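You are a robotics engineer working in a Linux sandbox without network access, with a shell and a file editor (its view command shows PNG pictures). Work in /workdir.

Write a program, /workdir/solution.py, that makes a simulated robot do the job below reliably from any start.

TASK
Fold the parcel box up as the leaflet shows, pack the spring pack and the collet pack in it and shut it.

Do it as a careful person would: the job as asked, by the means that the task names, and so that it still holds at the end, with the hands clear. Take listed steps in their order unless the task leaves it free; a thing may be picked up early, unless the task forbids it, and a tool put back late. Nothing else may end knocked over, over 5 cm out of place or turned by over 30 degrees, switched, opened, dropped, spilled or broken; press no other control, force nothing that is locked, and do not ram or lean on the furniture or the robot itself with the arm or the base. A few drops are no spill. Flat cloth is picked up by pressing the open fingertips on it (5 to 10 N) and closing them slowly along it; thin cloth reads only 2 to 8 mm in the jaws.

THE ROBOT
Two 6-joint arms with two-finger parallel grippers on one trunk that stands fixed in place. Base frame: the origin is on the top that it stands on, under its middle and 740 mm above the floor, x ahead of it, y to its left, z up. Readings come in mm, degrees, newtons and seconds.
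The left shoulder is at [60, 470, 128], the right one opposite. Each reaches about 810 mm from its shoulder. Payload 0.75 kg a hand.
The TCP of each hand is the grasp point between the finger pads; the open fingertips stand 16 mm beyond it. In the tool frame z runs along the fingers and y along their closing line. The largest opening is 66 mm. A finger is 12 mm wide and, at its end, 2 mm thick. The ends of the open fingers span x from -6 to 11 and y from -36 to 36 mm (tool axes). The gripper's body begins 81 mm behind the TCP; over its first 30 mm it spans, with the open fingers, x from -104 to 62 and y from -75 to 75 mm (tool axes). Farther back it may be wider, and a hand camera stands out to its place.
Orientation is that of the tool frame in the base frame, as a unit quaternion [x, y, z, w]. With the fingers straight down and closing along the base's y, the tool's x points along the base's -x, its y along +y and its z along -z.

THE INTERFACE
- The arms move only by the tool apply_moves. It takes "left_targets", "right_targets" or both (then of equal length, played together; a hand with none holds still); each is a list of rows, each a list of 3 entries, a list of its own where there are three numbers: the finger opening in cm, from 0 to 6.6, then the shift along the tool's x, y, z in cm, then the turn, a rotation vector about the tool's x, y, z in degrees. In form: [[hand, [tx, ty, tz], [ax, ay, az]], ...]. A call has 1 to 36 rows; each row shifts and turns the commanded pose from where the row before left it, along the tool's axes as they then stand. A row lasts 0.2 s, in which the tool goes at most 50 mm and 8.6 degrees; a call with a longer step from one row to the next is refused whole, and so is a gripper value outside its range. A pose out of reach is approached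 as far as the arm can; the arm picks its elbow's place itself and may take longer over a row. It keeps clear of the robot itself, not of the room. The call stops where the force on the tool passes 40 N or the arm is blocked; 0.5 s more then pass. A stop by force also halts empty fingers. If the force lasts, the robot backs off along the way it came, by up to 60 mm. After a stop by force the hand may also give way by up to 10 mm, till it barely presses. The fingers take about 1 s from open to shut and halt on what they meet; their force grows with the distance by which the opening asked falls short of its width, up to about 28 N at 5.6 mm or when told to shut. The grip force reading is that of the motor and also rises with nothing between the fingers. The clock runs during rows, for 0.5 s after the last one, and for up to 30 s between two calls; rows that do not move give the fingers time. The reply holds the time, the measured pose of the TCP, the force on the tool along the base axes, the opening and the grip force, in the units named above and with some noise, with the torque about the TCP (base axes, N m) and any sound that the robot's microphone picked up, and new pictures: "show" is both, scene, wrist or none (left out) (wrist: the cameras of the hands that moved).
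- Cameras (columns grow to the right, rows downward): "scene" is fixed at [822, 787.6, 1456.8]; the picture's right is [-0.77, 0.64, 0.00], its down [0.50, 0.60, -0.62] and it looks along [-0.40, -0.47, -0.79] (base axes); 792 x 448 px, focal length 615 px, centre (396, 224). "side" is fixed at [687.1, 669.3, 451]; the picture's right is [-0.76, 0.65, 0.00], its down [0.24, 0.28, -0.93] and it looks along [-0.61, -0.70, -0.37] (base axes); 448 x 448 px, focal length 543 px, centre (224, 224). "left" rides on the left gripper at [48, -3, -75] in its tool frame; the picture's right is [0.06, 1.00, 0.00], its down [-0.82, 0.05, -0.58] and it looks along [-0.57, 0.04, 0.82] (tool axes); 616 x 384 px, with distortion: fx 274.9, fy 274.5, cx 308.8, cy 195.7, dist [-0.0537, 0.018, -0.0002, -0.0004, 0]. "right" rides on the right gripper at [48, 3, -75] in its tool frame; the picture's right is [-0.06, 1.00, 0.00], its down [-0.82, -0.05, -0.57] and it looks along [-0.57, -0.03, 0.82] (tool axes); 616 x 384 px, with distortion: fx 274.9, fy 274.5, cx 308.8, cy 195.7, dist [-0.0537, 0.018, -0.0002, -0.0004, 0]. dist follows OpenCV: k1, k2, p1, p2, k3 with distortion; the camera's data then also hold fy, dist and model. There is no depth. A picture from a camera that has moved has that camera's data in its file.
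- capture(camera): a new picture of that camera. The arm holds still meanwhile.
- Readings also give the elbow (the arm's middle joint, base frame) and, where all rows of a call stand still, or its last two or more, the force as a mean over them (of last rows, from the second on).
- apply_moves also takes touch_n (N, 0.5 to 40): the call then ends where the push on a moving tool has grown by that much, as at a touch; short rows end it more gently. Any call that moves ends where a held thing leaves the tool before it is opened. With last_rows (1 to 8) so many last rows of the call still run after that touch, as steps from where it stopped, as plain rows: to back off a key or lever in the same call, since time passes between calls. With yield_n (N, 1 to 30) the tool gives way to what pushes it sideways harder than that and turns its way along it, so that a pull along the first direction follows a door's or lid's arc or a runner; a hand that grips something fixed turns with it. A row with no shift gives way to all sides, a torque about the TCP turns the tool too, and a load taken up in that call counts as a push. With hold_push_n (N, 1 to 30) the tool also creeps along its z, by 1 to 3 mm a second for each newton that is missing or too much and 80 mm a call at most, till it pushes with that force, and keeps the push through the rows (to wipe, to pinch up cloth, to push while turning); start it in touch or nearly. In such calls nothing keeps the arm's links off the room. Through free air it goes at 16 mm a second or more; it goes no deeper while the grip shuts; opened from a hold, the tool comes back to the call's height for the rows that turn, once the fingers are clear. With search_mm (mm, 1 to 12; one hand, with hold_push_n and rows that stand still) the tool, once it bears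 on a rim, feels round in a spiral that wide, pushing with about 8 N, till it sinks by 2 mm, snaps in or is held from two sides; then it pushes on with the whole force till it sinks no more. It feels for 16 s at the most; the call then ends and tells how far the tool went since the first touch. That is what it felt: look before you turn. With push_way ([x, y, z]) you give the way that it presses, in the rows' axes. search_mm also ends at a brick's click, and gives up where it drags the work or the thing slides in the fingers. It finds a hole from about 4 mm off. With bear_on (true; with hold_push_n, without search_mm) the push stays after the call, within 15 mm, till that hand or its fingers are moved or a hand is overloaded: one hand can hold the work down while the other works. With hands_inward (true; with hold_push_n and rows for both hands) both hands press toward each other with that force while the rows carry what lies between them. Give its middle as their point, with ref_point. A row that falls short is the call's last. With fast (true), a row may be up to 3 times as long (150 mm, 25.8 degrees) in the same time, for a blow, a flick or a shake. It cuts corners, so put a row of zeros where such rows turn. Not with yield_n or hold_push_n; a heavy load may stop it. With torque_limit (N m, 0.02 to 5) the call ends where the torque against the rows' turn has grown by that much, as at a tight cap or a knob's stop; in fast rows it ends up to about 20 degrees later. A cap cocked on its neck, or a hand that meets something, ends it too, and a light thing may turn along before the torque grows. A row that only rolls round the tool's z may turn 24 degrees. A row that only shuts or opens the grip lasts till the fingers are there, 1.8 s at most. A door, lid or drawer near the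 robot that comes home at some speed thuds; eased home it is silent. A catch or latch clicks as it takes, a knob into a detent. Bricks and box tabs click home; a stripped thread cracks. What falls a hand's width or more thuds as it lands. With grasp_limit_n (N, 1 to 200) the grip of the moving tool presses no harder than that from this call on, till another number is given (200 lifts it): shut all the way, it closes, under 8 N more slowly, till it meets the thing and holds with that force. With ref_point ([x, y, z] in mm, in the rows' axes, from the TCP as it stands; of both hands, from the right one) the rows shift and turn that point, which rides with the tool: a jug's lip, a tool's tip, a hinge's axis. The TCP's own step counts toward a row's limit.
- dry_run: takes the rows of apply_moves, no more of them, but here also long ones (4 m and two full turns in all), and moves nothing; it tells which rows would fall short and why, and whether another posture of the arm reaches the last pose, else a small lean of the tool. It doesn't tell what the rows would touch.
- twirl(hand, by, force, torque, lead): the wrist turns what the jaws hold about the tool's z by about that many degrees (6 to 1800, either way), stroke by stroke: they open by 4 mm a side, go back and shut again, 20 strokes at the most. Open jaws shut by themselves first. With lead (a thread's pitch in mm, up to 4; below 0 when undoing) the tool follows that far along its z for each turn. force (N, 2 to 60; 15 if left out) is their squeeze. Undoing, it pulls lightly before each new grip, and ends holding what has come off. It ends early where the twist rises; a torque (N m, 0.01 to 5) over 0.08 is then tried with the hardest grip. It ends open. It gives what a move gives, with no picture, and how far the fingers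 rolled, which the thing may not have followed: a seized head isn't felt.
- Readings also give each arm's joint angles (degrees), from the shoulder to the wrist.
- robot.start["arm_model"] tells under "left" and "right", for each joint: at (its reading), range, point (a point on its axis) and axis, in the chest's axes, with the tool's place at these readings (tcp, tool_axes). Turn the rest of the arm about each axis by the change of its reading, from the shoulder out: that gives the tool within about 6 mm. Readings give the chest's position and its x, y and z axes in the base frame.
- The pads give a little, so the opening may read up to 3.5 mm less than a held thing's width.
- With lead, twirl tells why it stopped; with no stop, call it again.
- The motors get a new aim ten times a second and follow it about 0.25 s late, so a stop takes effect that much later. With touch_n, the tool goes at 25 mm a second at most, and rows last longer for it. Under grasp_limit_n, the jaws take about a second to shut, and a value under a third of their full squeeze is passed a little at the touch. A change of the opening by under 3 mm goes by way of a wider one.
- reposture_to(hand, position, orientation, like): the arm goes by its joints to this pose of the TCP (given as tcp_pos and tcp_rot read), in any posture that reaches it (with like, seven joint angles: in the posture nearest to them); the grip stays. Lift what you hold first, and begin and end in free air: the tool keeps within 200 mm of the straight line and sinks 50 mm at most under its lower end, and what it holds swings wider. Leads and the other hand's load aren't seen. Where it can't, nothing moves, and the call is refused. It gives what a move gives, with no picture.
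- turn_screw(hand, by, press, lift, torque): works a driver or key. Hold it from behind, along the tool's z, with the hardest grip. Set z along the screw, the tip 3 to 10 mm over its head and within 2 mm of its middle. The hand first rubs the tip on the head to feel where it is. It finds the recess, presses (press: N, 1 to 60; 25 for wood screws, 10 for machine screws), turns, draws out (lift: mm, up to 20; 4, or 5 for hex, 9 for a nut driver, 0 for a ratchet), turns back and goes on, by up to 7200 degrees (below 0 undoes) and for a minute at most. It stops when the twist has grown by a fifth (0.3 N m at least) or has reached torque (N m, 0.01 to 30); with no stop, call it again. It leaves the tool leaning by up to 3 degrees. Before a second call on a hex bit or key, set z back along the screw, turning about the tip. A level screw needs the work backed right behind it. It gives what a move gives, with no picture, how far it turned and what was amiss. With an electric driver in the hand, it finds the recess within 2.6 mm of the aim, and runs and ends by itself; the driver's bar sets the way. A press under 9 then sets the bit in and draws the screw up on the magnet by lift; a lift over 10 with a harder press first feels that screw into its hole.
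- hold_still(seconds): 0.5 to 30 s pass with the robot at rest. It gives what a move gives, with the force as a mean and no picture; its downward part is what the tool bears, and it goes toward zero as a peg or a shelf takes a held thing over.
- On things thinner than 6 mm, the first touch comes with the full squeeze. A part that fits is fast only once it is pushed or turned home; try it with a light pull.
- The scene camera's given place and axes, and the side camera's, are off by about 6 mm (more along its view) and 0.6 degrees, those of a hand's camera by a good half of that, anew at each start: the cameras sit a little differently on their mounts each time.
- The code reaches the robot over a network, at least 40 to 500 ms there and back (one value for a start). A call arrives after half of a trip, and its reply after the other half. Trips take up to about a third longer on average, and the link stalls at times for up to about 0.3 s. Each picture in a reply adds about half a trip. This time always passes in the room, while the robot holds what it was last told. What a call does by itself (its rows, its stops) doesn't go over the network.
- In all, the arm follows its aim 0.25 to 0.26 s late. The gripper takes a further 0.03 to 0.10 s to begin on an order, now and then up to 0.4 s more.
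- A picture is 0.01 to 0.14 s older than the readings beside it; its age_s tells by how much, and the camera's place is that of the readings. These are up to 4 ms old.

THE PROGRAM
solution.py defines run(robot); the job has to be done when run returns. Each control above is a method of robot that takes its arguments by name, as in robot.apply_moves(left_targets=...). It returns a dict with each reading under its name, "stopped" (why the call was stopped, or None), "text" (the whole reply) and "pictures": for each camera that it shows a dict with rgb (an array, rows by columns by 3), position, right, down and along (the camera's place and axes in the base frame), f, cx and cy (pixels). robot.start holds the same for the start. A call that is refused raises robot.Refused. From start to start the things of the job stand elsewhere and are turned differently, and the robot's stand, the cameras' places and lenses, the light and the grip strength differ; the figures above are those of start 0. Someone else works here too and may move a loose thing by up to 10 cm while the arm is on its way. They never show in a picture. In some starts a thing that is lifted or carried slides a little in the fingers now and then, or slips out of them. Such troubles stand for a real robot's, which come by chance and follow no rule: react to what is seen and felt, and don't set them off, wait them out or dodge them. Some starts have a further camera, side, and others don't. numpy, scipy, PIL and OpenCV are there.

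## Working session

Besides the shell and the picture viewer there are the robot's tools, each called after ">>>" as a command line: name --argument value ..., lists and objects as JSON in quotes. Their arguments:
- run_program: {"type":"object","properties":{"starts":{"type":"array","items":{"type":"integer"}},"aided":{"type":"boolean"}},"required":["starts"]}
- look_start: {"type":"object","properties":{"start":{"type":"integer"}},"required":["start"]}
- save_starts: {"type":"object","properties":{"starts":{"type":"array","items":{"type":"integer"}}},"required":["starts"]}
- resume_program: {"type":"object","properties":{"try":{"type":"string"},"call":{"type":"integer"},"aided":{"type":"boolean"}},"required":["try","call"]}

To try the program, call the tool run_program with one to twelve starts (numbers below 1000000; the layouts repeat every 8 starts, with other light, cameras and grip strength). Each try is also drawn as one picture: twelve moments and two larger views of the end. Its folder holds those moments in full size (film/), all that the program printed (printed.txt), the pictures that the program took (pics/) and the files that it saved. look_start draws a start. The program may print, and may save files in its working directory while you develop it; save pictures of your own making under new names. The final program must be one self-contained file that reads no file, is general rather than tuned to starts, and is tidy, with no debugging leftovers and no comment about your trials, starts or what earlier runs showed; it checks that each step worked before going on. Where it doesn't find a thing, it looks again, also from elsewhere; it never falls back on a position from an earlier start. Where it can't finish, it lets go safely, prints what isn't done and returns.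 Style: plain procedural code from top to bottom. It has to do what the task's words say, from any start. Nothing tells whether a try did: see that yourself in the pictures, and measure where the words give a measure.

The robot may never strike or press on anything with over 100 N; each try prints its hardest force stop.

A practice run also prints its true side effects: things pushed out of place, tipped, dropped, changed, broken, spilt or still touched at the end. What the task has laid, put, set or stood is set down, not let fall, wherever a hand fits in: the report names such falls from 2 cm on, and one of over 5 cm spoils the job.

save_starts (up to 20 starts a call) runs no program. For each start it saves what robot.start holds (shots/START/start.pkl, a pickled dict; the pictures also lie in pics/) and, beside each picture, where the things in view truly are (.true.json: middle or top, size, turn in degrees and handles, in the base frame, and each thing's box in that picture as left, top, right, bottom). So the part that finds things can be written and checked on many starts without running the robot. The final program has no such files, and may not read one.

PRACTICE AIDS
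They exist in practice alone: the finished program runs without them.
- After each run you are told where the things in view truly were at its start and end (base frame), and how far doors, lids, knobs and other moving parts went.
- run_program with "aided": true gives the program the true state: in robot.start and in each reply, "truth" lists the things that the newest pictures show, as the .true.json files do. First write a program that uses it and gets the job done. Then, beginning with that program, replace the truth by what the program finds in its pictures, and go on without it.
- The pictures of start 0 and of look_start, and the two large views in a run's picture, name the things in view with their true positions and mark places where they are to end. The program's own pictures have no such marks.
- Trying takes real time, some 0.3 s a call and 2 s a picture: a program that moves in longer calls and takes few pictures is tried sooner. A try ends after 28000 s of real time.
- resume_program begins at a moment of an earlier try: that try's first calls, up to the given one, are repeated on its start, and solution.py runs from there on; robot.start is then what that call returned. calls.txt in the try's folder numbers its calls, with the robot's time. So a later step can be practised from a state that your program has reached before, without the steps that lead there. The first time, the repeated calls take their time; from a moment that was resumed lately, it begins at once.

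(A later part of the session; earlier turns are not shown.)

```bash
cd /workdir/dev; cat a_core.py b_card.py
```

```text
import re

import cv2
import numpy as np
from scipy.optimize import least_squares
from scipy.spatial.transform import Rotation as Rot

HANDS = ('left', 'right')
J6 = [0, 1, 3, 4, 5, 6]
UP = np.array([0, 0, 1.0])
HULL = [(0, 0, 16), (62, 0, -81), (-110, 0, -92), (0, 75, -81), (0, -75, -81)]
S = {}


class Mishap(Exception):
    """A step went wrong and has to be tried again."""


class Stuck(Exception):
    """A step keeps going wrong."""


def unit(v):
    v = np.asarray(v, float)
    return v / np.linalg.norm(v)


def rotm(v):
    return cv2.Rodrigues(np.asarray(v, float))[0]


def rotv(R):
    return Rot.from_matrix(R).as_rotvec()


def mat(p, R=None):
    T = np.eye(4)
    T[:3, 3] = p
    if R is not None:
        T[:3, :3] = R
    return T


def inv(T):
    return mat(-T[:3, :3].T @ T[:3, 3], T[:3, :3].T)


def at(T, p):
    return np.asarray(p, float) @ T[:3, :3].T + T[:3, 3]


def turned(point, turn):
    """The motion that turns about this point by this rotation vector."""
    R = rotm(turn)
    return mat(point - R @ point, R)


def frame(z, x):
    z = unit(z)
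    x = unit(np.asarray(x, float) - z * np.dot(x, z))
    return np.column_stack([x, np.cross(z, x), z])


def ortho(R):
    u, _, v = np.linalg.svd(R)
    return u @ v


def blend(A, B, s):
    return mat(A[:3, 3] + s * (B[:3, 3] - A[:3, 3]), A[:3, :3] @ rotm(s * rotv(A[:3, :3].T @ B[:3, :3])))


def gap(A, B):
    return np.linalg.norm(A[:3, 3] - B[:3, 3]), np.degrees(np.linalg.norm(rotv(A[:3, :3].T @ B[:3, :3])))


def cross(a, b):
    return np.stack([a[..., 1] * b[..., 2] - a[..., 2] * b[..., 1], a[..., 2] * b[..., 0] - a[..., 0] * b[..., 2],
                     a[..., 0] * b[..., 1] - a[..., 1] * b[..., 0]], -1)


def fk(A, q):
    R, t = np.eye(3), np.zeros(3)
    pts, axs = np.zeros((6, 3)), np.zeros((6, 3))
    for i in range(6):
        pts[i], axs[i] = R @ A['pt'][i] + t, R @ A['ax'][i]
        Q = rotm(axs[i] * (q[i] - A['at'][i]))
        R, t = Q @ R, Q @ (t - pts[i]) + pts[i]
    return mat(t, R) @ A['T'], pts, axs


def jac(T, pts, axs):
    return np.vstack([cross(axs, T[:3, 3] - pts).T, axs.T])


def ik(A, T, q):
    q = np.array(q, float)
    W = np.array([1, 1, 1, 200, 200, 200.])
    for _ in range(50):
        F, pts, axs = fk(A, q)
        e = np.r_[T[:3, 3] - F[:3, 3], rotv(T[:3, :3] @ F[:3, :3].T)] * W
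        if np.abs(e).max() < 0.02:
            break
        J = jac(F, pts, axs) * W[:, None]
        d = np.linalg.solve(J.T @ J + 10 * np.eye(6), J.T @ e)
        q = np.clip(q + d * min(1, 0.4 / np.abs(d).max()), *A['lim'].T)
    return q, np.abs(e).max()


def read_pose(r, h):
    return mat(r[h + '_tcp_pos'], Rot.from_quat(r[h + '_tcp_rot']).as_matrix())


def read_q(r, h):
    return ik({**S[h], 'lim': S[h]['lim'] + [-1, 1]}, S[h]['stand'] @ read_pose(r, h), np.radians(np.array(r[h + '_joint angles'])[J6]))[0]


def true_pose(h):
    return fk(S[h], S[h]['q'] + S[h]['off'])[0]


def goal(h):
    return fk(S[h], S[h]['goal'])[0]


def begin(robot):
    r = robot.start
    S.update(robot=robot, last=r, clicks=0, folds=dict.fromkeys(PANELS, 0.0))
    for h in HANDS:
        m = r['arm_model'][h]
        o = np.array([0, 0, r['chest position'][2]], float)
        S[h] = dict(at=np.radians(np.array(m['at'])[J6]), lim=np.radians(np.array(m['range'])[J6]),
                    pt=np.array(m['point'])[J6] + o, ax=np.array([unit(m['axis'][i]) for i in J6]),
                    T=mat(np.array(m['tcp']) + o, ortho(np.array(m['tool_axes']).T)),
                    off=np.zeros(6), stand=np.eye(4), grip=66.0, servo=np.array([0.18, 0.10, 0.2, 0.42]), way=np.zeros(6))
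        S[h]['cov'] = np.diag(np.r_[np.zeros(6), 0.04, 0.03, 0.2, 0.1] ** 2)
        S[h]['q'] = read_q(r, h)
        if h in r['pictures']:  # DEBUG
            S[h]['mount'] = inv(read_pose(r, h)) @ given_pose(r['pictures'][h])
        resync(h)


def lag_terms(A, q, way):
    """How far each joint rests from its aim: a fixed part, and a part linear in the servo figures (radians)."""
    _, pts, _ = fk(A, q)
    r = np.linalg.norm((pts - pts[1])[:, :2], axis=1) * np.sign((pts - pts[1])[:, :2] @ (pts[4] - pts[1])[:2])
    load = (7.2 * r[2] + 3.3 * r[3] + 2.8 * r[4] + 7.1 * r[5]) / 1000
    L = np.zeros((6, 4))
    L[1, :2] = load, -way[1] * (load + 4.5)
    L[2, 2:] = 1, -way[2]
    return np.radians(-way * [0.14, 0, 0, 0.16, 0.27, 0.15]), np.radians(L)


def lag(A, q, way):
    fixed, L = lag_terms(A, q, way)
    return fixed + L @ A['servo']


def resync(h):
    A = S[h]
    A['way'] = np.zeros(6)
    A['goal'] = A['q'] + A['off']
    A['cmd'] = fk(A, A['q'] - lag(A, A['q'], A['way']))[0]
    doubt(h)


def doubt(h):
    """Take the robot's hidden aim for this hand to be only roughly known."""
    A, X = S[h], np.eye(6)
    X[:3, 3:] = cross(np.eye(3), -A['cmd'][:3, 3]).T
    A['cov'][:6, :], A['cov'][:, :6] = 0, 0
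    A['cov'][:6, :6] = X @ np.diag(np.array([4, 4, 7, 0.012, 0.012, 0.012]) ** 2) @ X.T


def learn(h):
    """After a free move, refine the estimate of the robot's hidden aim and of the joints' friction."""
    A = S[h]
    qc, _ = ik(A, A['cmd'], A['q'])
    F, pts, axs = fk(A, qc)
    X = np.eye(6)
    X[:3, 3:] = cross(np.eye(3), F[:3, 3]).T
    fixed, L = lag_terms(A, A['q'], A['way'])
    H = np.hstack([np.linalg.pinv(jac(F, pts, axs)) @ X, L])
    y = A['q'] - qc - fixed - L @ A['servo']
    sd = np.radians([0.1, 0.2, 0.18, 0.2, 0.2, 0.25]) + np.radians([.1, .8, .3, .1, .2, .1]) * (1 - np.abs(A['way']))
    C = H @ A['cov'] @ H.T
    sd *= np.maximum(1, np.abs(y) / np.sqrt(np.diag(C) + sd ** 2) / 1.5)
    K = A['cov'] @ H.T @ np.linalg.inv(C + np.diag(sd ** 2))
    x = K @ y
    A['cov'] = A['cov'] - K @ H @ A['cov']
    A['cmd'] = mat(x[:3], rotm(x[3:6])) @ A['cmd']
    A['servo'] = A['servo'] + x[6:]


def note(r):
    S['last'] = r
    S['clicks'] += r['text'].count('click')
    for h in HANDS:
        S[h]['q'] = read_q(r, h)
    record(r)  # DEBUG


def play(tracks, rest=1, free=(), **options):
    """Run joint tracks {hand: [(q, grip), ...]} of equal length, with the joints' lag made up for."""
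    rows, steps = {h: [] for h in tracks}, []
    for i in range(len(next(iter(tracks.values())))):
        aims = {}
        for h, track in tracks.items():
            A, (q, grip) = S[h], track[i]
            A['way'] = np.clip(A['way'] + (q - A['goal']) / np.radians(0.15), -1, 1)
            A['goal'], A['grip'] = q, grip
            aims[h] = fk(A, q - A['off'] - lag(A, q, A['way']))[0]
        n = 1 + int(max(max(d / 49, a / 8.4) for d, a in (gap(S[h]['cmd'], aims[h]) for h in tracks)))
        steps += [i] * n
        for h in tracks:
            start = S[h]['cmd']
            rows[h] += [row_to(h, blend(start, aims[h], k / n)) for k in range(1, n + 1)]
    for h in tracks:
        rows[h] += [row_to(h, S[h]['cmd'])] * rest
    for i in range(0, len(steps) + rest, 36):
        extra = options if i + 36 >= len(steps) + rest else {}
        r = S['robot'].apply_moves(**{h + '_targets': rows[h][i:i + 36] for h in tracks}, **extra)
        note(r)
        if r['stopped'] or 'out of reach' in r['text']:
            print('STOP', r['stopped'], [l for l in r['text'].split('\n') if 'out of reach' in l])  # DEBUG
            held = {h: [(S[h]['goal'], S[h]['grip'])] * (steps[-1] + 1 if steps else 1) for h in HANDS}
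            for h in HANDS if r['stopped'] else tracks:
                resync(h)
            row = re.search(r'row (\d+)', r['stopped'] or '')
            if not row or 'left the tool' not in r['stopped']:
                raise Mishap(r['stopped'] or 'a pose was out of reach')
            done = steps[min(i + int(row[1]), len(steps) - 1)] if steps else 0
            return play({h: (tracks.get(h) or held[h])[done:] for h in HANDS}, rest, **options)
    for h in free:
        learn(h)


def row_to(h, aim):
    D, S[h]['cmd'] = inv(S[h]['cmd']) @ aim, aim
    return [float(S[h]['grip']) / 10, (D[:3, 3] / 10).tolist(), np.degrees(rotv(D[:3, :3])).tolist()]


def move(paths, step=25, turn=5, joints=False, **options):
    """Move through the waypoints {hand: [(pose, grip), ...]}, straight or by the joints."""
    tracks = {h: [] for h in paths}
    now = {h: (S[h]['goal'], S[h]['grip']) for h in paths}
    for i in range(max(len(p) for p in paths.values())):
        legs, n = {}, 1
        for h, path in paths.items():
            T, grip = path[min(i, len(path) - 1)]
            start = fk(S[h], now[h][0])[0]
            T = start if T is None else T
            d, a = gap(start, T)
            q = None
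            if joints:
                q = solve(h, T)
                a = max(a, np.degrees(np.abs(q - now[h][0]).max()) * 0.7)
            legs[h] = start, T, q, now[h][1] if grip is None else grip
            n = max(n, int(np.ceil(d / step)), int(np.ceil(a / turn)))
        for h, (start, T, end, grip) in legs.items():
            q0, g0 = now[h]
            q = q0
            for k in range(1, n + 1):
                if joints:
                    q = q0 + (end - q0) * k / n
                else:
                    q, miss = ik(S[h], blend(start, T, k / n), q)
                    if miss > 3:
                        raise Mishap(f'the {h} hand cannot reach its place')
                tracks[h].append((q, grip))
            now[h] = q, grip
    play(tracks, **options)


def solve(h, T):
    """Joint angles for a pose, in the elbow-up posture with the wrist bent down."""
    A = S[h]
    best = None
    wrist = at(T, [0, 0, -200])[:2] - A['pt'][1][:2]
    side = 1 if h == 'right' else -1
    for roll in (0, 1.8, -1.8):
        q, miss = ik(A, T, [side * np.arctan2(wrist[1], wrist[0]), 0.3, 1.4, 0, 1.2, roll])
        cost = miss + 5 * (q[4] < 0) + 0.1 * abs(q[3])
        if best is None or cost < best[0]:
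            best = cost, q, miss
        if cost < 0.3:
            break
    if best[2] > 3:
        raise Mishap(f'the {h} hand cannot reach its place')
    return best[1]


def plan_frame(x, y, yaw):
    """The box's own frame: a away from the mast, b toward the front wall, z up; mirrored if the front is on the right."""
    front = np.array([np.sin(yaw), -np.cos(yaw), 0])
    out = np.array([front[1], -front[0], 0]) * np.sign(front[1])
    return mat([x, y, 0], np.column_stack([out, front, [0, 0, 1]]))


def tool(p, z, x, tip=(0, 0, 16)):
    """The tool pose that puts its point tip at p, with its axes z and x; all in the box's frame."""
    B = S['box']
    R = frame(B[:3, :3] @ np.asarray(z, float), B[:3, :3] @ np.asarray(x, float))
    tip = np.array(tip, float) * [1, np.linalg.det(B[:3, :3]), 1]
    return mat(at(B, p) - R @ tip, R)


def pressed(h, T, force, tip=(0, 0, 16)):
    """The aim that makes a hand which is stopped at pose T push with this force (N, in the box's frame)."""
    q = solve(h, T)
    F, pts, axs = fk(S[h], q)
    arms = cross(axs, at(F, np.array(tip) * [1, np.linalg.det(S['box'][:3, :3]), 1]) - pts) / 1000
    return fk(S[h], q + arms @ (S['box'][:3, :3] @ np.asarray(force, float)) / [140, 260, 450, 60, 180, 20])[0]


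def both(half):
    return half + [(-a, b) for a, b in half[::-1]]


def make_panels():
    """Each panel of the flat blank: its parent, a point on its crease, the way out from there, and its outline."""
    panels = dict(
        base=(None, (0, 0), (0, 1), both([(91.2, -96.6), (91.2, 96.6)])),
        front=('base', (0, 96.6), (0, 1), both([(92.4, 96.6), (92.4, 149.6)])),
        top=('front', (0, 149.6), (0, 1), both([(88.8, 149.6), (88.8, 156.5)])),
        inner=('top', (0, 156.5), (0, 1), both([(88.8, 156.5), (86, 208), (66, 208), (66, 210.9), (35, 210.9), (35, 208)])),
        back=('base', (0, -96.6), (0, -1), both([(91.3, -149.5), (91.3, -96.6)])),
        lid=('back', (0, -149.5), (0, -1), both([(87, -332.6), (87, -149.5)])),
        flap=('lid', (0, -332.6), (0, -1), both([(70, -376.6), (82, -332.6)])))
    for s in (1, -1):
        panels['side', s] = 'base', (91.2 * s, 0), (s, 0), [(s * a, b) for a, b in [(91.2, -93.1), (144.3, -93.1), (144.3, 93.1), (91.2, 93.1)]]
        panels['wing', s] = 'lid', (87 * s, 0), (s, 0), [(s * a, -b) for a, b in [(87, 155), (100, 158.5), (116.4, 175.7), (131.7, 204), (131.7, 308), (87, 325)]]
        for e in (1, -1):
            panels['ear', s, e] = ('side', s), (0, 93.1 * e), (0, e), [(s * a, e * b) for a, b in [(94.7, 93.1), (142.4, 93.1), (142.4, 133), (132.8, 152.5), (94.7, 152.5)]]
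    return panels


PANELS = make_panels()
PACKS = dict(spring=(110, 2, 0), collet=(75, 0, 2))


def panel_pose(name, folds):
    """Where a panel of the flat blank goes, in the box's frame, with the creases at these angles (degrees)."""
    parent, point, out, _ = PANELS[name]
    if parent is None:
        return np.eye(4)
    p = np.array([*point, 1.5])
    R = rotm(np.array([out[1], -out[0], 0]) * np.radians(folds[name]))
    return panel_pose(parent, folds) @ mat(p - R @ p, R)
```

```bash
cd /workdir/dev; cat c_see.py
```

```text
def make_rims():
    """A map of the flat blank's panels (1 mm a pixel), and points along their rims: panel, place, way out, cut or creased."""
    chart, rims = np.full((620, 320), 255, np.uint8), []
    for i, (name, (_, _, _, outline)) in enumerate(PANELS.items()):
        poly = np.array(outline, float)
        cv2.fillPoly(chart, [np.int32((poly + CHART) * 16)], i, shift=4)
        sense = np.sign(cv2.contourArea(np.float32(poly), True))
        for p, q in zip(poly, np.roll(poly, -1, 0)):
            length = np.linalg.norm(q - p)
            way = (q - p) / length
            creases = [n for n, (parent, point, out, _) in PANELS.items()
                       if parent and name in (n, parent) and np.abs((np.array([p, q]) - point) @ out).max() < 0.01]
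            if length > 12 and name not in creases:
                rims += [[i, *(p + s * way), sense * way[1], -sense * way[0], not creases] for s in np.linspace(3, length - 3, int(length / 5))]
    return chart, np.array(rims)


SURE = 0.45
CHART = np.array([160, 390])
MAP, RIMS = make_rims()


def all_panels(box, folds):
    return np.array([box @ panel_pose(name, folds) for name in PANELS])


def pixel(image, uv, outside=0):
    u, v = np.rint(uv[..., 0]).astype(int), np.rint(uv[..., 1]).astype(int)
    inside = (u >= 0) & (v >= 0) & (u < image.shape[1]) & (v < image.shape[0])
    return np.where(inside, image[v * inside, u * inside], outside)


def given_pose(picture):
    return mat(picture['position'], ortho(np.column_stack([picture[k] for k in ('right', 'down', 'along')])))


def warmth(rgb):
    return (rgb[..., 0] - rgb[..., 2]) / (rgb.sum(-1) + 30)


def camera_traits(pictures):
    """Colour gains that give card its usual tone in this camera, and the pixels that its own fingers leave free."""
    rgb = np.float32([cv2.GaussianBlur(p['rgb'], (0, 0), 1) for p in pictures])
    gain = np.float32([200, 174, 134]) / np.median(rgb[(warmth(rgb) > 0.03) & (rgb.max(-1) > 80)], 0)
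    fingers = np.uint8((rgb * gain).max((0, 3)) < 140) * (len(pictures) > 1)
    return gain, cv2.dilate(cv2.morphologyEx(np.uint8(fingers), cv2.MORPH_OPEN, np.ones((7, 7))), np.ones((9, 9))) == 0


def make_view(picture, T, gain, free):
    """A picture with its camera, and maps of what looks like card and what like the bench."""
    rgb = cv2.GaussianBlur(np.float32(picture['rgb']) * gain, (0, 0), 0.7)
    return dict(T=T, rgb=rgb, f=np.array([picture['f'], picture.get('fy', picture['f'])]), centre=np.array([picture['cx'], picture['cy']]),
                dist=picture.get('dist', np.zeros(5)), free=free, card=free & (warmth(rgb) > 0.05), bench=free & (warmth(rgb) < -0.04))


def project(view, T, points):
    p = (points - T[:3, 3]) @ T[:3, :3]
    x = p[..., :2] / np.maximum(p[..., 2:], 1)
    r = np.minimum((x * x).sum(-1, keepdims=True), 3)
    return view['centre'] + view['f'] * x * (1 + r * (view['dist'][0] + r * view['dist'][1]))


def depth_along(poses, eye, ways):
    """How far along each ray, in its own lengths, the first panel lies."""
    eyes, ways = np.einsum('pi,pij->pj', eye - poses[:, :3, 3], poses[:, :3, :3]), ways @ poses[:, :3, :3]
    t = (1.5 - eyes[:, 2:]) / np.where(np.abs(ways[..., 2]) > 1e-6, ways[..., 2], 1e-6)
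    hit = pixel(MAP, eyes[:, None, :2] + t[..., None] * ways[..., :2] + CHART, 255) == np.arange(len(poses))[:, None]
    return np.where(hit & (t > 0), t, np.inf).min(0)


def rim_points(poses, panel, local):
    return np.einsum('nij,nj->ni', poses[panel, :3, :3], local) + poses[panel, :3, 3]


def outline(view, T, poses, rims=RIMS):
    """The rim points that should show as edges: their panel, place on it, pixel, way out in the picture, and whether no card lies beyond."""
    panel, eye, cut = rims[:, 0].astype(int), T[:3, 3], rims[:, 5] > 0
    middle, out = np.c_[rims[:, 1:3], np.full(len(rims), 1.5)], np.c_[rims[:, 3:5], np.zeros(len(rims))]
    sight = middle - np.einsum('pi,pij->pj', eye - poses[:, :3, 3], poses[:, :3, :3])[panel]
    aside = cross(cross(out, UP), sight)
    aside *= (np.sign((aside * out).sum(1)) / np.linalg.norm(aside, axis=1))[:, None]
    local = middle + 1.5 * np.where(cut[:, None], np.sign(aside) * UP, aside)
    points, ahead, beyond = (rim_points(poses, panel, p) for p in (local, local + cross(out, UP), local + 2.5 * aside))
    uv, distance = project(view, T, points), np.linalg.norm(sight, axis=1)
    normal = (project(view, T, ahead) - uv)[:, ::-1] * [1, -1]
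    normal *= (np.sign(((project(view, T, beyond) - uv) * normal).sum(1)) / (np.linalg.norm(normal, axis=1) + 1e-9))[:, None]
    before, behind = ((depth_along(poses, eye, p - eye) - 1) * distance for p in (points, beyond))
    keep = ((points - eye) @ T[:3, 2] > 30) & (pixel(view['free'], uv) > 0) & (before > -2) & (behind > np.where(cut, -2, 15))
    return panel[keep], local[keep], uv[keep], normal[keep], np.isinf(behind[keep])


def find_edges(view, uv, normal, width):
    """The likeliest edge of card along each normal, and how surely it is one (0 to 1)."""
    steps = np.arange(-width - 2.5, width + 2.6, 0.5)
    line = uv[:, None] + steps[:, None] * normal[:, None]
    rgb = np.mean([cv2.remap(view['rgb'], np.float32(line + s * normal[:, None, ::-1] * [1, -1]), None, cv2.INTER_LINEAR, borderMode=cv2.BORDER_REPLICATE)
                   for s in (-2, -1, 0, 1, 2)], 0)
    warm, change = warmth(rgb), (rgb[:, 3:-5] - rgb[:, 5:-3]) / (rgb[:, 4:-4].mean(2, keepdims=True) + 30)
    cooler = np.clip((warm[:, :-8] - warm[:, 8:] - 0.04) / 0.08, 0, 1) * (warm[:, 8:] < 0.05)
    strength = 2.5 * cooler * (change[..., 0] - change[..., 2]) + (1 - cooler) * np.abs(change.mean(2))
    before, peak, after, steps = strength[:, :-2], strength[:, 1:-1], strength[:, 2:], steps[5:-5]
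    sound = (peak >= np.maximum(before, after)) & (warm[:, :-10] > 0.05) & pixel(view['free'], line[:, 5:-5])
    best = np.arange(len(uv)), (peak * sound * (1 - 0.5 * (steps / width) ** 2)).argmax(1)
    shift = steps + 0.25 * (after - before) / np.maximum(2 * peak - before - after, 1e-3) * sound
    return shift[best], np.clip((peak * sound - 0.03) / 0.2, 0, 1)[best]


def support(views, box, folds, width=2.5):
    """How well the views bear out this state of the box, and how many edge points they should show."""
    poses, scores = all_panels(box, folds), []
    for view in views:
        _, _, uv, normal, _ = outline(view, view['T'], poses)
        if len(uv):
            scores += list(find_edges(view, uv, normal, width)[1] - 0.25 - 0.5 * pixel(view['bench'], uv - (width + 1) * normal))
    return sum(scores), len(scores)


def shifted(box, a, b, turn):
    return box @ mat([a, b, 0], rotm([0, 0, turn]))


def search_box(views, box, folds, reach, turns, margin):
    """The place near box where most of its outline has card inside and bench outside, and how much of it does."""
    grid = np.arange(-reach, reach + 1, margin)
    shifts = np.stack(np.meshgrid(grid, grid, [0]), -1).reshape(-1, 1, 3)
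    best = -1e9, box
    for turn in np.radians(turns):
        B, score = shifted(box, 0, 0, turn), 0
        poses = all_panels(B, folds)
        for view in views:
            panel, local, _, normal, clear = outline({**view, 'free': view['free'] | True}, view['T'], poses, RIMS[::3])
            points, normal = rim_points(poses, panel, local)[clear], normal[clear]
            uv = project(view, view['T'], points + shifts)
            step = normal * (margin * view['f'][0] / np.linalg.norm(points - view['T'][:3, 3], axis=1))[:, None]
            score = score + ((pixel(view['card'], uv - step) & pixel(view['bench'], uv + step)) - pixel(view['bench'], uv - step)).sum(1)
        if score.max() > best[0]:
            best = score.max(), mat(shifts[score.argmax(), 0]) @ B
    return best


def fit_edges(views, box, folds, loose, slack, widths, used=RIMS):
    """Fit the box's place, the loose creases (name: degrees) and the cameras (slack: mm, degrees) to the edges in the views."""
    names = [n for n in loose if n in PANELS]
    spread = np.r_[np.array(loose.get('box', (0, 0)))[[0, 0, 1]] * [1, 1, np.pi / 180], [loose[n] for n in names],
                   np.tile(np.repeat([slack[0], np.radians(slack[1])], 3), len(views))]

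    def state(x):
        x = x * spread
        return (shifted(box, *x[:3]), {**folds, **{n: folds[n] + d for n, d in zip(names, x[3:])}},
                [v['T'] @ mat(c[:3], rotm(c[3:])) for v, c in zip(views, x[3 + len(names):].reshape(-1, 6))])

    def offsets(x):
        B, angles, cameras = state(x)
        poses = all_panels(B, angles)
        return np.concatenate([((project(v, T, rim_points(poses, panel, local)) - uv) * normal).sum(1)
                               for v, T, (panel, local, uv, normal, _) in zip(views, cameras, rims)])

    x, unit_steps = np.zeros(len(spread)), np.eye(len(spread))
    for width in widths:
        B, angles, cameras = state(x)
        rims = [outline(v, T, all_panels(B, angles), used) for v, T in zip(views, cameras)]
        shift, sure = np.concatenate([find_edges(v, uv, normal, width) for v, (_, _, uv, normal, _) in zip(views, rims) if len(uv)] + [np.zeros((2, 0))], 1)
        J = np.column_stack([offsets(x + 0.01 * e) / 0.01 for e in unit_steps])
        step, noise = np.zeros(len(x)), max(0.7, width / 4)
        for scale in (3, 2, 1, 1):
            weight = sure / (1 + ((J @ step - shift) / noise / scale) ** 2) ** 2 / (2 * noise) ** 2
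            H = J.T @ (J * weight[:, None]) + unit_steps
            step = np.linalg.solve(H, J.T @ (weight * shift) - x)
        x += step
    B, angles, cameras = state(x)
    return dict(box=B, folds=angles, cameras=cameras, cover=np.linalg.inv(H) * np.outer(spread, spread),
                seen=sure[np.abs(J @ step - shift) < 1.2].sum(), expected=len(sure))


def hangs_on(name, creases):
    return name is not None and (name in creases or hangs_on(PANELS[name][0], creases))


def fit_state(views, box, guess, creases):
    """The box's place and these creases' angles, sought from a guess: how well the views bear them out, and both.

    A free crease springs back to under 75 degrees. One that is guessed to be held further over keeps its angle, save the lid's."""
    folds, free = guess, [name for name in PANELS if name in creases and (guess[name] < 75 or name == 'lid')]
    firm = RIMS[~np.array([hangs_on(name, free) for name in PANELS])[RIMS[:, 0].astype(int)]]
    box = fit_edges(views, box, folds, {'box': (10, 3)}, (0.3, 0.06), (12, 8, 5, 3), firm if len(firm) > 200 else RIMS)['box']
    for span in (90, 16)[:len(free) + 1]:
        for name in free:
            angles = [guess[name], folds[name], *(a for a in range(0, 73, 4) if abs(a - folds[name]) <= span)]
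            folds = max(({**folds, name: a} for a in angles), key=lambda f: support(views, box, f, 3)[0] - min(abs(f[name] - guess[name]) / 3, 9))
        fit = fit_edges(views, box, folds, {'box': (5, 2), **dict.fromkeys(free, 5)}, (0.5, 0.1), (4, 3, 2))
        box, folds = fit['box'], {**folds, **{name: np.clip(fit['folds'][name], -3, 95 if name == 'lid' else 74) for name in free}}
    score, points = support(views, box, folds)
    return score / max(points, 150), box, folds


def locate(views, box, guesses, creases):
    """The best fit from any of these guesses at the folds: at first near the box's last place, then far and wide."""
    def best():
        return fits[np.argmax([fit[0] + 0.03 * (i % len(guesses) == 0) for i, fit in enumerate(fits)])]

    fits = [fit_state(views, box, folds, creases) for folds in guesses]
    if best()[0] < SURE:
        fits += [fit_state(views, search_box(views, box, folds, 130, range(-24, 25, 3), 7)[1], folds, creases) for folds in guesses]
    for shift in ((6, 0), (-6, 0), (0, 6), (0, -6)):
        if best()[0] < SURE:
            fits += [fit_state(views, shifted(best()[1], *shift, 0), folds, creases) for folds in guesses]
    return best()


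def camera_pose(h, q):
    return fk(S[h], q + S[h]['off'])[0] @ S[h]['mount']


def calibrate(shots, box):
    """Correct each arm's model from views (hand, joints, picture) of the flat blank; give the blank's place and how many views agree."""
    spread = np.r_[np.tile(np.r_[np.full(6, 0.035), 5, 5, 0.006, 0.006, 3, 3, 6, 0.006, 0.006, 0.006], 2), 100, 100, 0.5]

    def state(x):
        x = x * spread
        return {h: (y[:6], mat([*y[6:8], 0]) @ turned(S[h]['pt'][0] * [1, 1, 0], [*y[8:10], 0]), S[h]['mount'] @ mat(y[10:13], rotm(y[13:])))
                for h, y in zip(HANDS, x[:32].reshape(2, 16))}, shifted(box, *x[32:])

    def camera(h, q, off, stand, mount):
        return stand @ fk(S[h], q + S[h]['off'] + off)[0] @ mount

    def misses(x):
        arms, B = state(x)
        errors = [(inv(B @ T) @ camera(h, q, *arms[h]), L) for h, q, T, L in sights]
        return np.concatenate([L @ np.r_[D[:3, 3], rotv(D[:3, :3])] for D, L in errors] + [x])

    x = np.zeros(len(spread))
    for rough in (True, False):
        (arms, B), sights = state(x), []
        for h, q, picture in shots:
            view = make_view(picture, camera(h, q, *arms[h]), *S[h]['traits'])
            near = search_box([view], B, S['folds'], 64, np.arange(-9, 10, 1.5), 8)[1] if rough else B
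            fit = fit_edges([view], near, S['folds'], {}, *(((12, 4), (16, 12, 8, 6, 4, 3, 2, 2)) if rough else ((6, 1.2), (6, 4, 3, 2, 2))))
            if fit['seen'] > 50:
                cover = fit['cover'][-6:, -6:] + np.diag(np.repeat([0.2, 0.001], 3) ** 2)
                sights.append((h, q, inv(near) @ fit['cameras'][0], np.linalg.cholesky(np.linalg.inv(cover)).T))
        result = least_squares(misses, least_squares(misses, x, loss='soft_l1').x, loss='cauchy', f_scale=2.5)
        x = result.x
    agree = [s[0] for s, miss in zip(sights, result.fun[:-len(x)].reshape(-1, 6)) if np.abs(miss).max() < 3]
    S['dbg'] = result, sights  # DEBUG
    return (*state(x), min(agree.count(h) for h in HANDS))


def correct_arm(h, off, stand, mount):
    A = S[h]
    A.update(off=A['off'] + off, goal=A['goal'] + off, mount=mount, pt=at(stand, A['pt']), ax=A['ax'] @ stand[:3, :3].T,
             lim=A['lim'] + np.c_[np.maximum(off, 0), np.minimum(off, 0)], **{k: stand @ A[k] for k in ('stand', 'T', 'cmd')})


def search_pack(view, name, centre, reach, cell, floor):
    """Where a white label lies in a rim of the pack's colour: how clearly, and the pack's pose."""
    length, strong, weak = PACKS[name]
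    tint = np.log((view['rgb'][..., strong] + 10) / (view['rgb'][..., weak] + 10))
    maps = np.dstack([np.abs(tint) + (view['rgb'].max(2) < 90), tint]).astype(np.float32)
    grid = np.arange(-reach - 60, reach + 61, cell)
    plane = np.stack(np.meshgrid(grid, grid, [0]), -1)[:, :, 0]
    best = 0, None
    for yaw in np.radians(np.arange(0, 180, 2 * cell)):
        T = mat([*centre[:2], floor + 18], rotm([0, 0, yaw]))
        uv = np.float32(project(view, view['T'], at(T, plane)))
        flat, sides = cv2.remap(maps, uv[..., 0], uv[..., 1], cv2.INTER_LINEAR), []
        for axis, half, window in ((1, length / 2, (2, 30)), (0, 22.5, (length / 3, 2))):
            band = cv2.blur(flat, tuple(int(w / cell) | 1 for w in window))
            sides += [np.roll(band[..., 1], round(s * (half - 2.5) / cell), axis) - np.roll(band[..., 0], round(s * (half - 8) / cell), axis) for s in (1, -1)]
        sides[2:] = [np.roll(side, round(s * length / 4 / cell), 1) for side in sides[2:] for s in (1, -1)]
        score = (np.min(sides, 0) + 0.3 * np.mean(sides, 0)) * (np.hypot(plane[..., 0], plane[..., 1]) <= reach)
        if score.max() > best[0]:
            best = score.max(), T @ mat(plane.reshape(-1, 3)[score.argmax()] - [0, 0, 18])
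    return best
```

```bash
cd /workdir/dev; cat d_steps.py
```

```text
def toward(h):
    """The way from the box toward this hand's shoulder."""
    return np.array([0, 1.0 if h == S['F'] else -1.0, 0])


def tilted(way, degrees):
    """The upward direction, tilted toward way."""
    return np.sin(np.radians(degrees)) * np.asarray(way, float) + np.cos(np.radians(degrees)) * UP


def raised(T, height):
    return mat(T[:3, 3] + height * UP, T[:3, :3])


def holding_pose(h, a, b, lean):
    return tool([a, b, 3], -tilted(toward(h), lean), toward(h), (8, 0, 16))


def rest_pose(h):
    return tool(toward(h) * 190 + [20, 0, 170], -tilted(toward(h), 10), toward(h))


def hover(**poses):
    """Go through free air to where a step begins."""
    hands = [S[role] for role in poses]
    move({S[role]: [pose] for role, pose in poses.items()}, joints=True, rest=2)
    for h in hands:
        if gap(true_pose(h), goal(h))[0] > 6:
            print('ASTRAY', h, gap(true_pose(h), goal(h)))  # DEBUG
            doubt(h)
        learn(h)


def hold_down(h, T, force=22):
    move({h: [(raised(T, 12), None)]}, free=[h])
    move({h: [(T, None), (pressed(h, T, -force * UP), None)]}, step=8)


def lift_off(h, T):
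    move({h: [(T, None), (raised(T, 90), None)]})


def check_grip(h, least, most):
    if not least <= S['last'][h + '_grip_width'] <= most:
        raise Mishap(f"the {h} hand's grip reads {S['last'][h + '_grip_width']} mm")


def on_panel(name, folds, along, r, face=0):
    """A point r from a panel's crease, and the panel's outward direction, with the creases at these angles."""
    _, point, out, _ = PANELS[name]
    P, out = panel_pose(name, {**S['folds'], **folds}), np.array([*out, 0.0])
    return at(P, np.array([*point, 1.5 + 1.5 * face]) + along * np.abs(out[[1, 0, 2]]) + r * out), P[:3, :3] @ out


def flap_grasp(name, folds, along, x, r=22, slant=0):
    p, way = on_panel(name, folds, along, r)
    return tool(p, -way - slant * np.array(x), x, (3, 0, 16))


def edge_finger(h, name, along, x, angle, r, lean, gap=66, force=0):
    """The pose and opening that put the outer fingertip under a flap, r from its crease, bearing on it with this force."""
    out = np.array([*PANELS[name][2], 0.0])
    tip = 3, np.sign(np.cross(-UP, x) @ out) * gap / 2, 16
    T = tool(on_panel(name, {name: angle}, along, r, -1)[0], -tilted(out, lean), x, tip)
    return pressed(h, T, force * tilted(-out, angle), tip), gap


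def bend_over(h, name, along, x, r, start, most):
    """Pinch a flap that stands between the fingers and bend it far over, so that it stays up."""
    move({h: [(flap_grasp(name, {name: start}, along, x, r), grip) for grip in (14, 0)]}, step=6, rest=3)
    check_grip(h, 0.8, 12)
    other = HANDS[h == HANDS[0]]
    move({other: [(true_pose(other), 0), (true_pose(other) @ mat([0, 0, -90]), 0), (rest_pose(other), 66)]})
    move({h: [(flap_grasp(name, {name: t}, along, x, r), 0) for t in [*range(start, most, 10), *range(most, 79, -10)]]}, step=6)
    move({h: [(None, 40)]}, rest=3)
    move({h: [(raised(goal(h), 80), None)]})


def seat_in_slit(s):
    """Take a back ear by its two edges: one fingertip against its outer edge, the other in the slit beside it."""
    h = S['K']
    for gap in (46.4, 45.6, 47.2, 44.8):
        tip = 3, np.sign(np.cross(-UP, toward(h))[0]) * s * gap / 2, 16

        def finger(lean, out=0, z=0, down=0, push=0):
            T = tool([s * (142.4 + out), -103, z], -tilted([s, 0, 0], lean), toward(h), tip)
            return pressed(h, T, [-s * push, 0, -down]), gap

        def height():
            return at(true_pose(h), np.multiply(tip, [1, np.linalg.det(S['box'][:3, :3]), 1]))[2]

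        move({h: [finger(5, 5, 30), finger(5, 5, 10)]}, free=[h], rest=2)
        move({h: [finger(5, 5, 0, 5), finger(5, 5, 0, 5), finger(5, 0, 0, 5, 13)]}, step=5)
        bench = height()
        print('   set', gap, round(bench, 1), S['last'][h + '_grip_width'])  # DEBUG
        move({h: [finger(2, 0, 0, 6, 8), finger(-0.5, 0, 0, 14, 4)]}, step=5, rest=2)
        print('   seat', round(height(), 1), S['last'][h + '_grip_width'])  # DEBUG
        if height() < 2.5 + 0.4 * bench:
            move({h: [(finger(0, 0, 0, 7)[0], 0)]}, rest=3)
            if 42 < S['last'][h + '_grip_width'] < 50:
                return
        move({h: [finger(0, 0, 0), finger(0, 1, 12)]}, step=5)
    raise Mishap('the finger does not find the slit beside the ear')


def fold_side(s):
    """Prise a side wall off the bench by its back ear, sweep it up and bend it over."""
    h, other, name = S['K'], S['F'], ('side', s)

    def pinch(angle, out=0, z=0):
        P = panel_pose(name, {name: angle})
        return tool(at(P, [s * (118.5 + out), -103, z]), -P[:3, 2], toward(h), (3, 0, 16))

    def finger(*place):
        return edge_finger(h, name, -72, toward(h), *place)

    hold = holding_pose(other, max(0, 155 - S['box'][0, 3]), 3, 50)
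    hover(K=(pinch(0, 0, 90), 60), F=(hold @ mat([0, 0, -90]), 0))
    hold_down(other, hold, 20)
    if S['folds'][name] < 14:
        seat_in_slit(s)
        move({h: [(pinch(t), 0) for t in range(0, 41, 4)]}, step=3)
        edge('prised', h, name, -103, 53.1, 0)  # DEBUG
        check_grip(h, 42, 50)
        move({h: [(pinch(18), 0), (pinch(18, 2, 1), 52), (pinch(18, 3, 22), 52)]}, step=3)
    else:
        move({h: [finger(50, 90, 0)]})
    move({h: [finger(35, 66, 0), finger(14, 62, 8)]}, step=8, free=[h])
    move({h: [finger(3, 59, 14), finger(3, 59, 14), finger(4, 43, 14)]}, step=5)
    edge('under', h, name, -72, 53.1, np.sign(np.cross(-UP, toward(h))[0]) * s)  # DEBUG
    move({h: [finger(t, 43 - t / 10, 14 - t / 20, 66 - t / 2, min(7, t / 3)) for t in range(10, 81, 10)]}, step=6)
    edge('swept', h, name, -72, 53.1, 0)  # DEBUG
    bend_over(h, name, -72, toward(h), 22, 80, 140)


def side_grasp(s, angle, height=0):
    return raised(flap_grasp(('side', s), {('side', s): angle}, -42, toward(S['K']), 24, 0.62), height)


def take_side(s):
    h = S['K']
    hover(K=(side_grasp(s, 86, 80), 48))
    move({h: [(side_grasp(s, 86, 38), 48)]}, free=[h])
    move({h: [(side_grasp(s, 86), 48), (side_grasp(s, 86), 0)]}, step=12, rest=4)
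    check_grip(h, 0.8, 6)


def release_side(s):
    move({S['K']: [(side_grasp(s, 86), 0), (side_grasp(s, 86), 40)]}, step=10, rest=3)
    move({S['K']: [(side_grasp(s, 86, 80), 40)]})


def crease_top():
    """Tip the blank to get a finger under the inner wall, and fold that over while the front wall is held down."""
    h, other, x = S['F'], S['K'], np.array([-1.0, 0, 0])

    def finger(*place):
        return edge_finger(h, 'top', -10, x, *place)

    hold = holding_pose(other, -10, 117, 50)
    hover(F=(raised(finger(2, 70, 45)[0], 90), 66))
    move({h: [finger(3, 70, 45)]}, free=[h])
    take_side(-1)
    move({other: [(side_grasp(-1, 86, 40), 0)]}, step=10, rest=2)
    snap('tipped')
    move({h: [finger(3, 47, 45)]}, step=6)
    release_side(-1)
    edge('propped', h, 'top', -10, 58.4, 1)  # DEBUG
    hover(K=(hold @ mat([0, 0, -90]), 0))
    hold_down(other, hold)
    edge('held', h, 'top', -10, 58.4, 1)  # DEBUG
    move({h: [finger(t, min(47, 58 - t * 0.3), 45 - t * 0.32, 66 - t * 0.6, t / 11) for t in np.linspace(8, 66, 8)]}, step=5)
    edge('swept', h, 'top', -10, 58.4, 1)  # DEBUG
    bend_over(h, 'top', -10, x, 27, 66, 140)


def slide_blank(to):
    """Slide the blank along the bench with both hands pressed on it."""
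    def holds():
        return {S['F']: holding_pose(S['F'], 0, 20, 12), S['K']: holding_pose(S['K'], 0, -225, 12)}

    hover(**{role: (raised(holds()[S[role]], 90), 40) for role in 'FK'})
    move({h: [(raised(T, 12), 40)] for h, T in holds().items()}, free=HANDS)
    move({h: [(T, 40), (pressed(h, T, -9 * UP), 40)] for h, T in holds().items()}, step=8)
    S['box'], drag = blend(S['box'], to, 1.12), {h: np.zeros(3) for h in HANDS}
    for _ in range(3):
        move({h: [(mat(drag[h]) @ pressed(h, T, -9 * UP), 40)] for h, T in holds().items()}, step=10, turn=2, rest=2)
        drag = {h: drag[h] + (T - true_pose(h))[:3, 3] * [1, 1, 0] for h, T in holds().items()}
    snap('slid')
    move({h: [(raised(T, 5), 40)] for h, T in holds().items()}, step=4)
    move({h: [(raised(T, 90), 40)] for h, T in holds().items()})
    S['box'] = to


def fold_ear(s, e):
    name, (role, helper) = ('ear', s, e), 'FK'[::e]
    h, other = S[role], S[helper]

    def grasp(angle, lift=0, out=0):
        P = panel_pose(name, {('side', s): 85, name: angle})
        return tool(at(P, [s * (121 + lift), e * 127, 1.5 - out]), P[:3, :3] @ [-s, 0, 0], P[:3, :3] @ [0, e, 0], (3, 0, 16))

    hold, start = holding_pose(other, 0, -175 * e, 10), S['folds'][name]
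    hover(**{role: (grasp(start, 80, 5), 48), helper: (raised(hold, 90), 50)})
    hold_down(other, hold, 15)
    move({h: [(grasp(start, 0, 5), 48), (grasp(start), 0)]}, step=12, rest=5)
    check_grip(h, 0.8, 6)
    move({h: [(grasp(t), 0) for t in [*np.linspace(start, 144, 19), *range(134, 69, -8)]]}, turn=8)
    move({h: [(grasp(70), 24), (grasp(70), 24), (grasp(70, 80), 24)]})
    lift_off(other, hold)


def raise_front():
    h, other, out = S['F'], S['K'], np.array([0, 1.0, 0])

    def finger(p, lean):
        return tool(p, -tilted(out, lean), [-1, 0, 0], (3, 33, 16)), 66

    def push(angle):
        return finger(on_panel('front', dict(front=angle), 0, 44, -1)[0], 42 + angle / 8)

    hold = holding_pose(other, 0, -45, 30)
    hover(F=finger([0, 215, 90], 42), K=(raised(hold, 90), 0))
    hold_down(other, hold)
    move({h: [finger([0, 210, 45], 42), finger([0, 175, 9], 42), finger([0, 163, 4], 42)]}, step=12, free=[h])
    move({h: [push(t) for t in range(5, 101, 5)]}, step=6)
    snap('pushed')
    move({h: [push(t) for t in range(90, 39, -10)] + [finger([0, 160, 40], 45), finger([0, 170, 110], 40)]}, step=10)
    lift_off(other, hold)


def two_tips(outer, inner, a=0, x=-1):
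    """The pose and opening that put the fingertips at these places (b, z), across the front wall."""
    d = np.subtract(outer, inner)
    return tool([a, *np.add(outer, inner) / 2], [0, d[1], -d[0]], [x, 0, 0], (3, 0, 16)), np.linalg.norm(d) - 2


def front_pinch(lean=0):
    return tool([0, 93, 14], -tilted([0, 1, 0], lean), [-1, 0, 0], (3, 0, 16))


def stand_side(s):
    """Turn a side wall upright, so that its ear springs in under the front wall's top."""
    take_side(s)
    move({S['K']: [(side_grasp(s, t), 0) for t in (90, 100)]}, turn=3, rest=4)
    snap('side'); where(S['K'])
    release_side(s)


def roll_front():
    """Stand the front wall up, roll the inner wall over the ears and rock it till its tabs click into their slots."""
    h, other = S['F'], S['K']
    front, top = S['folds']['front'], S['folds']['top'] + S['folds']['inner']

    def roof(front, top, above=0, force=0):
        inner, slope = at(panel_pose('top', dict(front=front, top=top)), [0, 197.6, 0])[1:], np.radians(max(135, front + top))
        T, gap = two_tips(inner - 44 * np.array([np.cos(slope), np.sin(slope)]), inner)
        return pressed(h, T @ mat([0, 0, -above]), -force * tilted([0, 1, 0], 90 - front), (3, 22, 16)), gap

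    def straddle(outer, angle):
        T, gap = two_tips(outer, on_panel('inner', dict(front=90, top=90, inner=angle), 0, 42, -1)[0][1:])
        return pressed(h, T, -6 * tilted([0, 1, 0], angle)), gap

    hold, S['clicks'] = holding_pose(other, 0, -70, 34), 0
    hover(F=roof(front, top, 50), K=(raised(hold, 90), 0))
    hold_down(other, hold)
    move({h: [roof(front, top, 10)]}, free=[h])
    move({h: [roof(front + t * (84 - front), top + t * (91 - top), 0, 4 + 16 * t * t) for t in np.linspace(0, 1, 9)]}, step=5, turn=3)
    snap('roof')
    mock_folds(front=90, top=85)  # DEBUG
    move({other: [(hold, 0), (raised(hold, 110), 0)]})
    for s in (-1, 1):
        stand_side(s)
    hover(K=(raised(hold, 90), 0))
    hold_down(other, hold)
    snap('held')
    move({h: [straddle((98, 60), 4), straddle((109, 58), 6), straddle((108, 36), 6), straddle((101, 16), 8)]}, step=5, turn=4)
    snap('astride')
    move({h: [straddle((99, 15), angle) for angle in (20, 35, 50, 65)]}, step=4, turn=3, rest=2)
    snap('rolled')
    move({h: [(front_pinch(), None)]}, step=2, turn=3, rest=2)
    move({h: [(None, 0)]}, rest=6)
    snap('pinched'); where(h)
    rock_home()
    lift_off(other, hold)


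def rock_home():
    """Rock the pinched front wall till its tabs have clicked into their slots, and let it go."""
    h = S['F']
    for lean in (10, 12, 14):
        if S['clicks'] < 2:
            move({h: [(front_pinch(t), 0) for t in (lean, lean, lean, 1 - lean)]}, turn=2, rest=3)
            snap(f'rock{lean}'); where(h)
    move({h: [(front_pinch(), 0)]}, turn=2)
    release_front()
```

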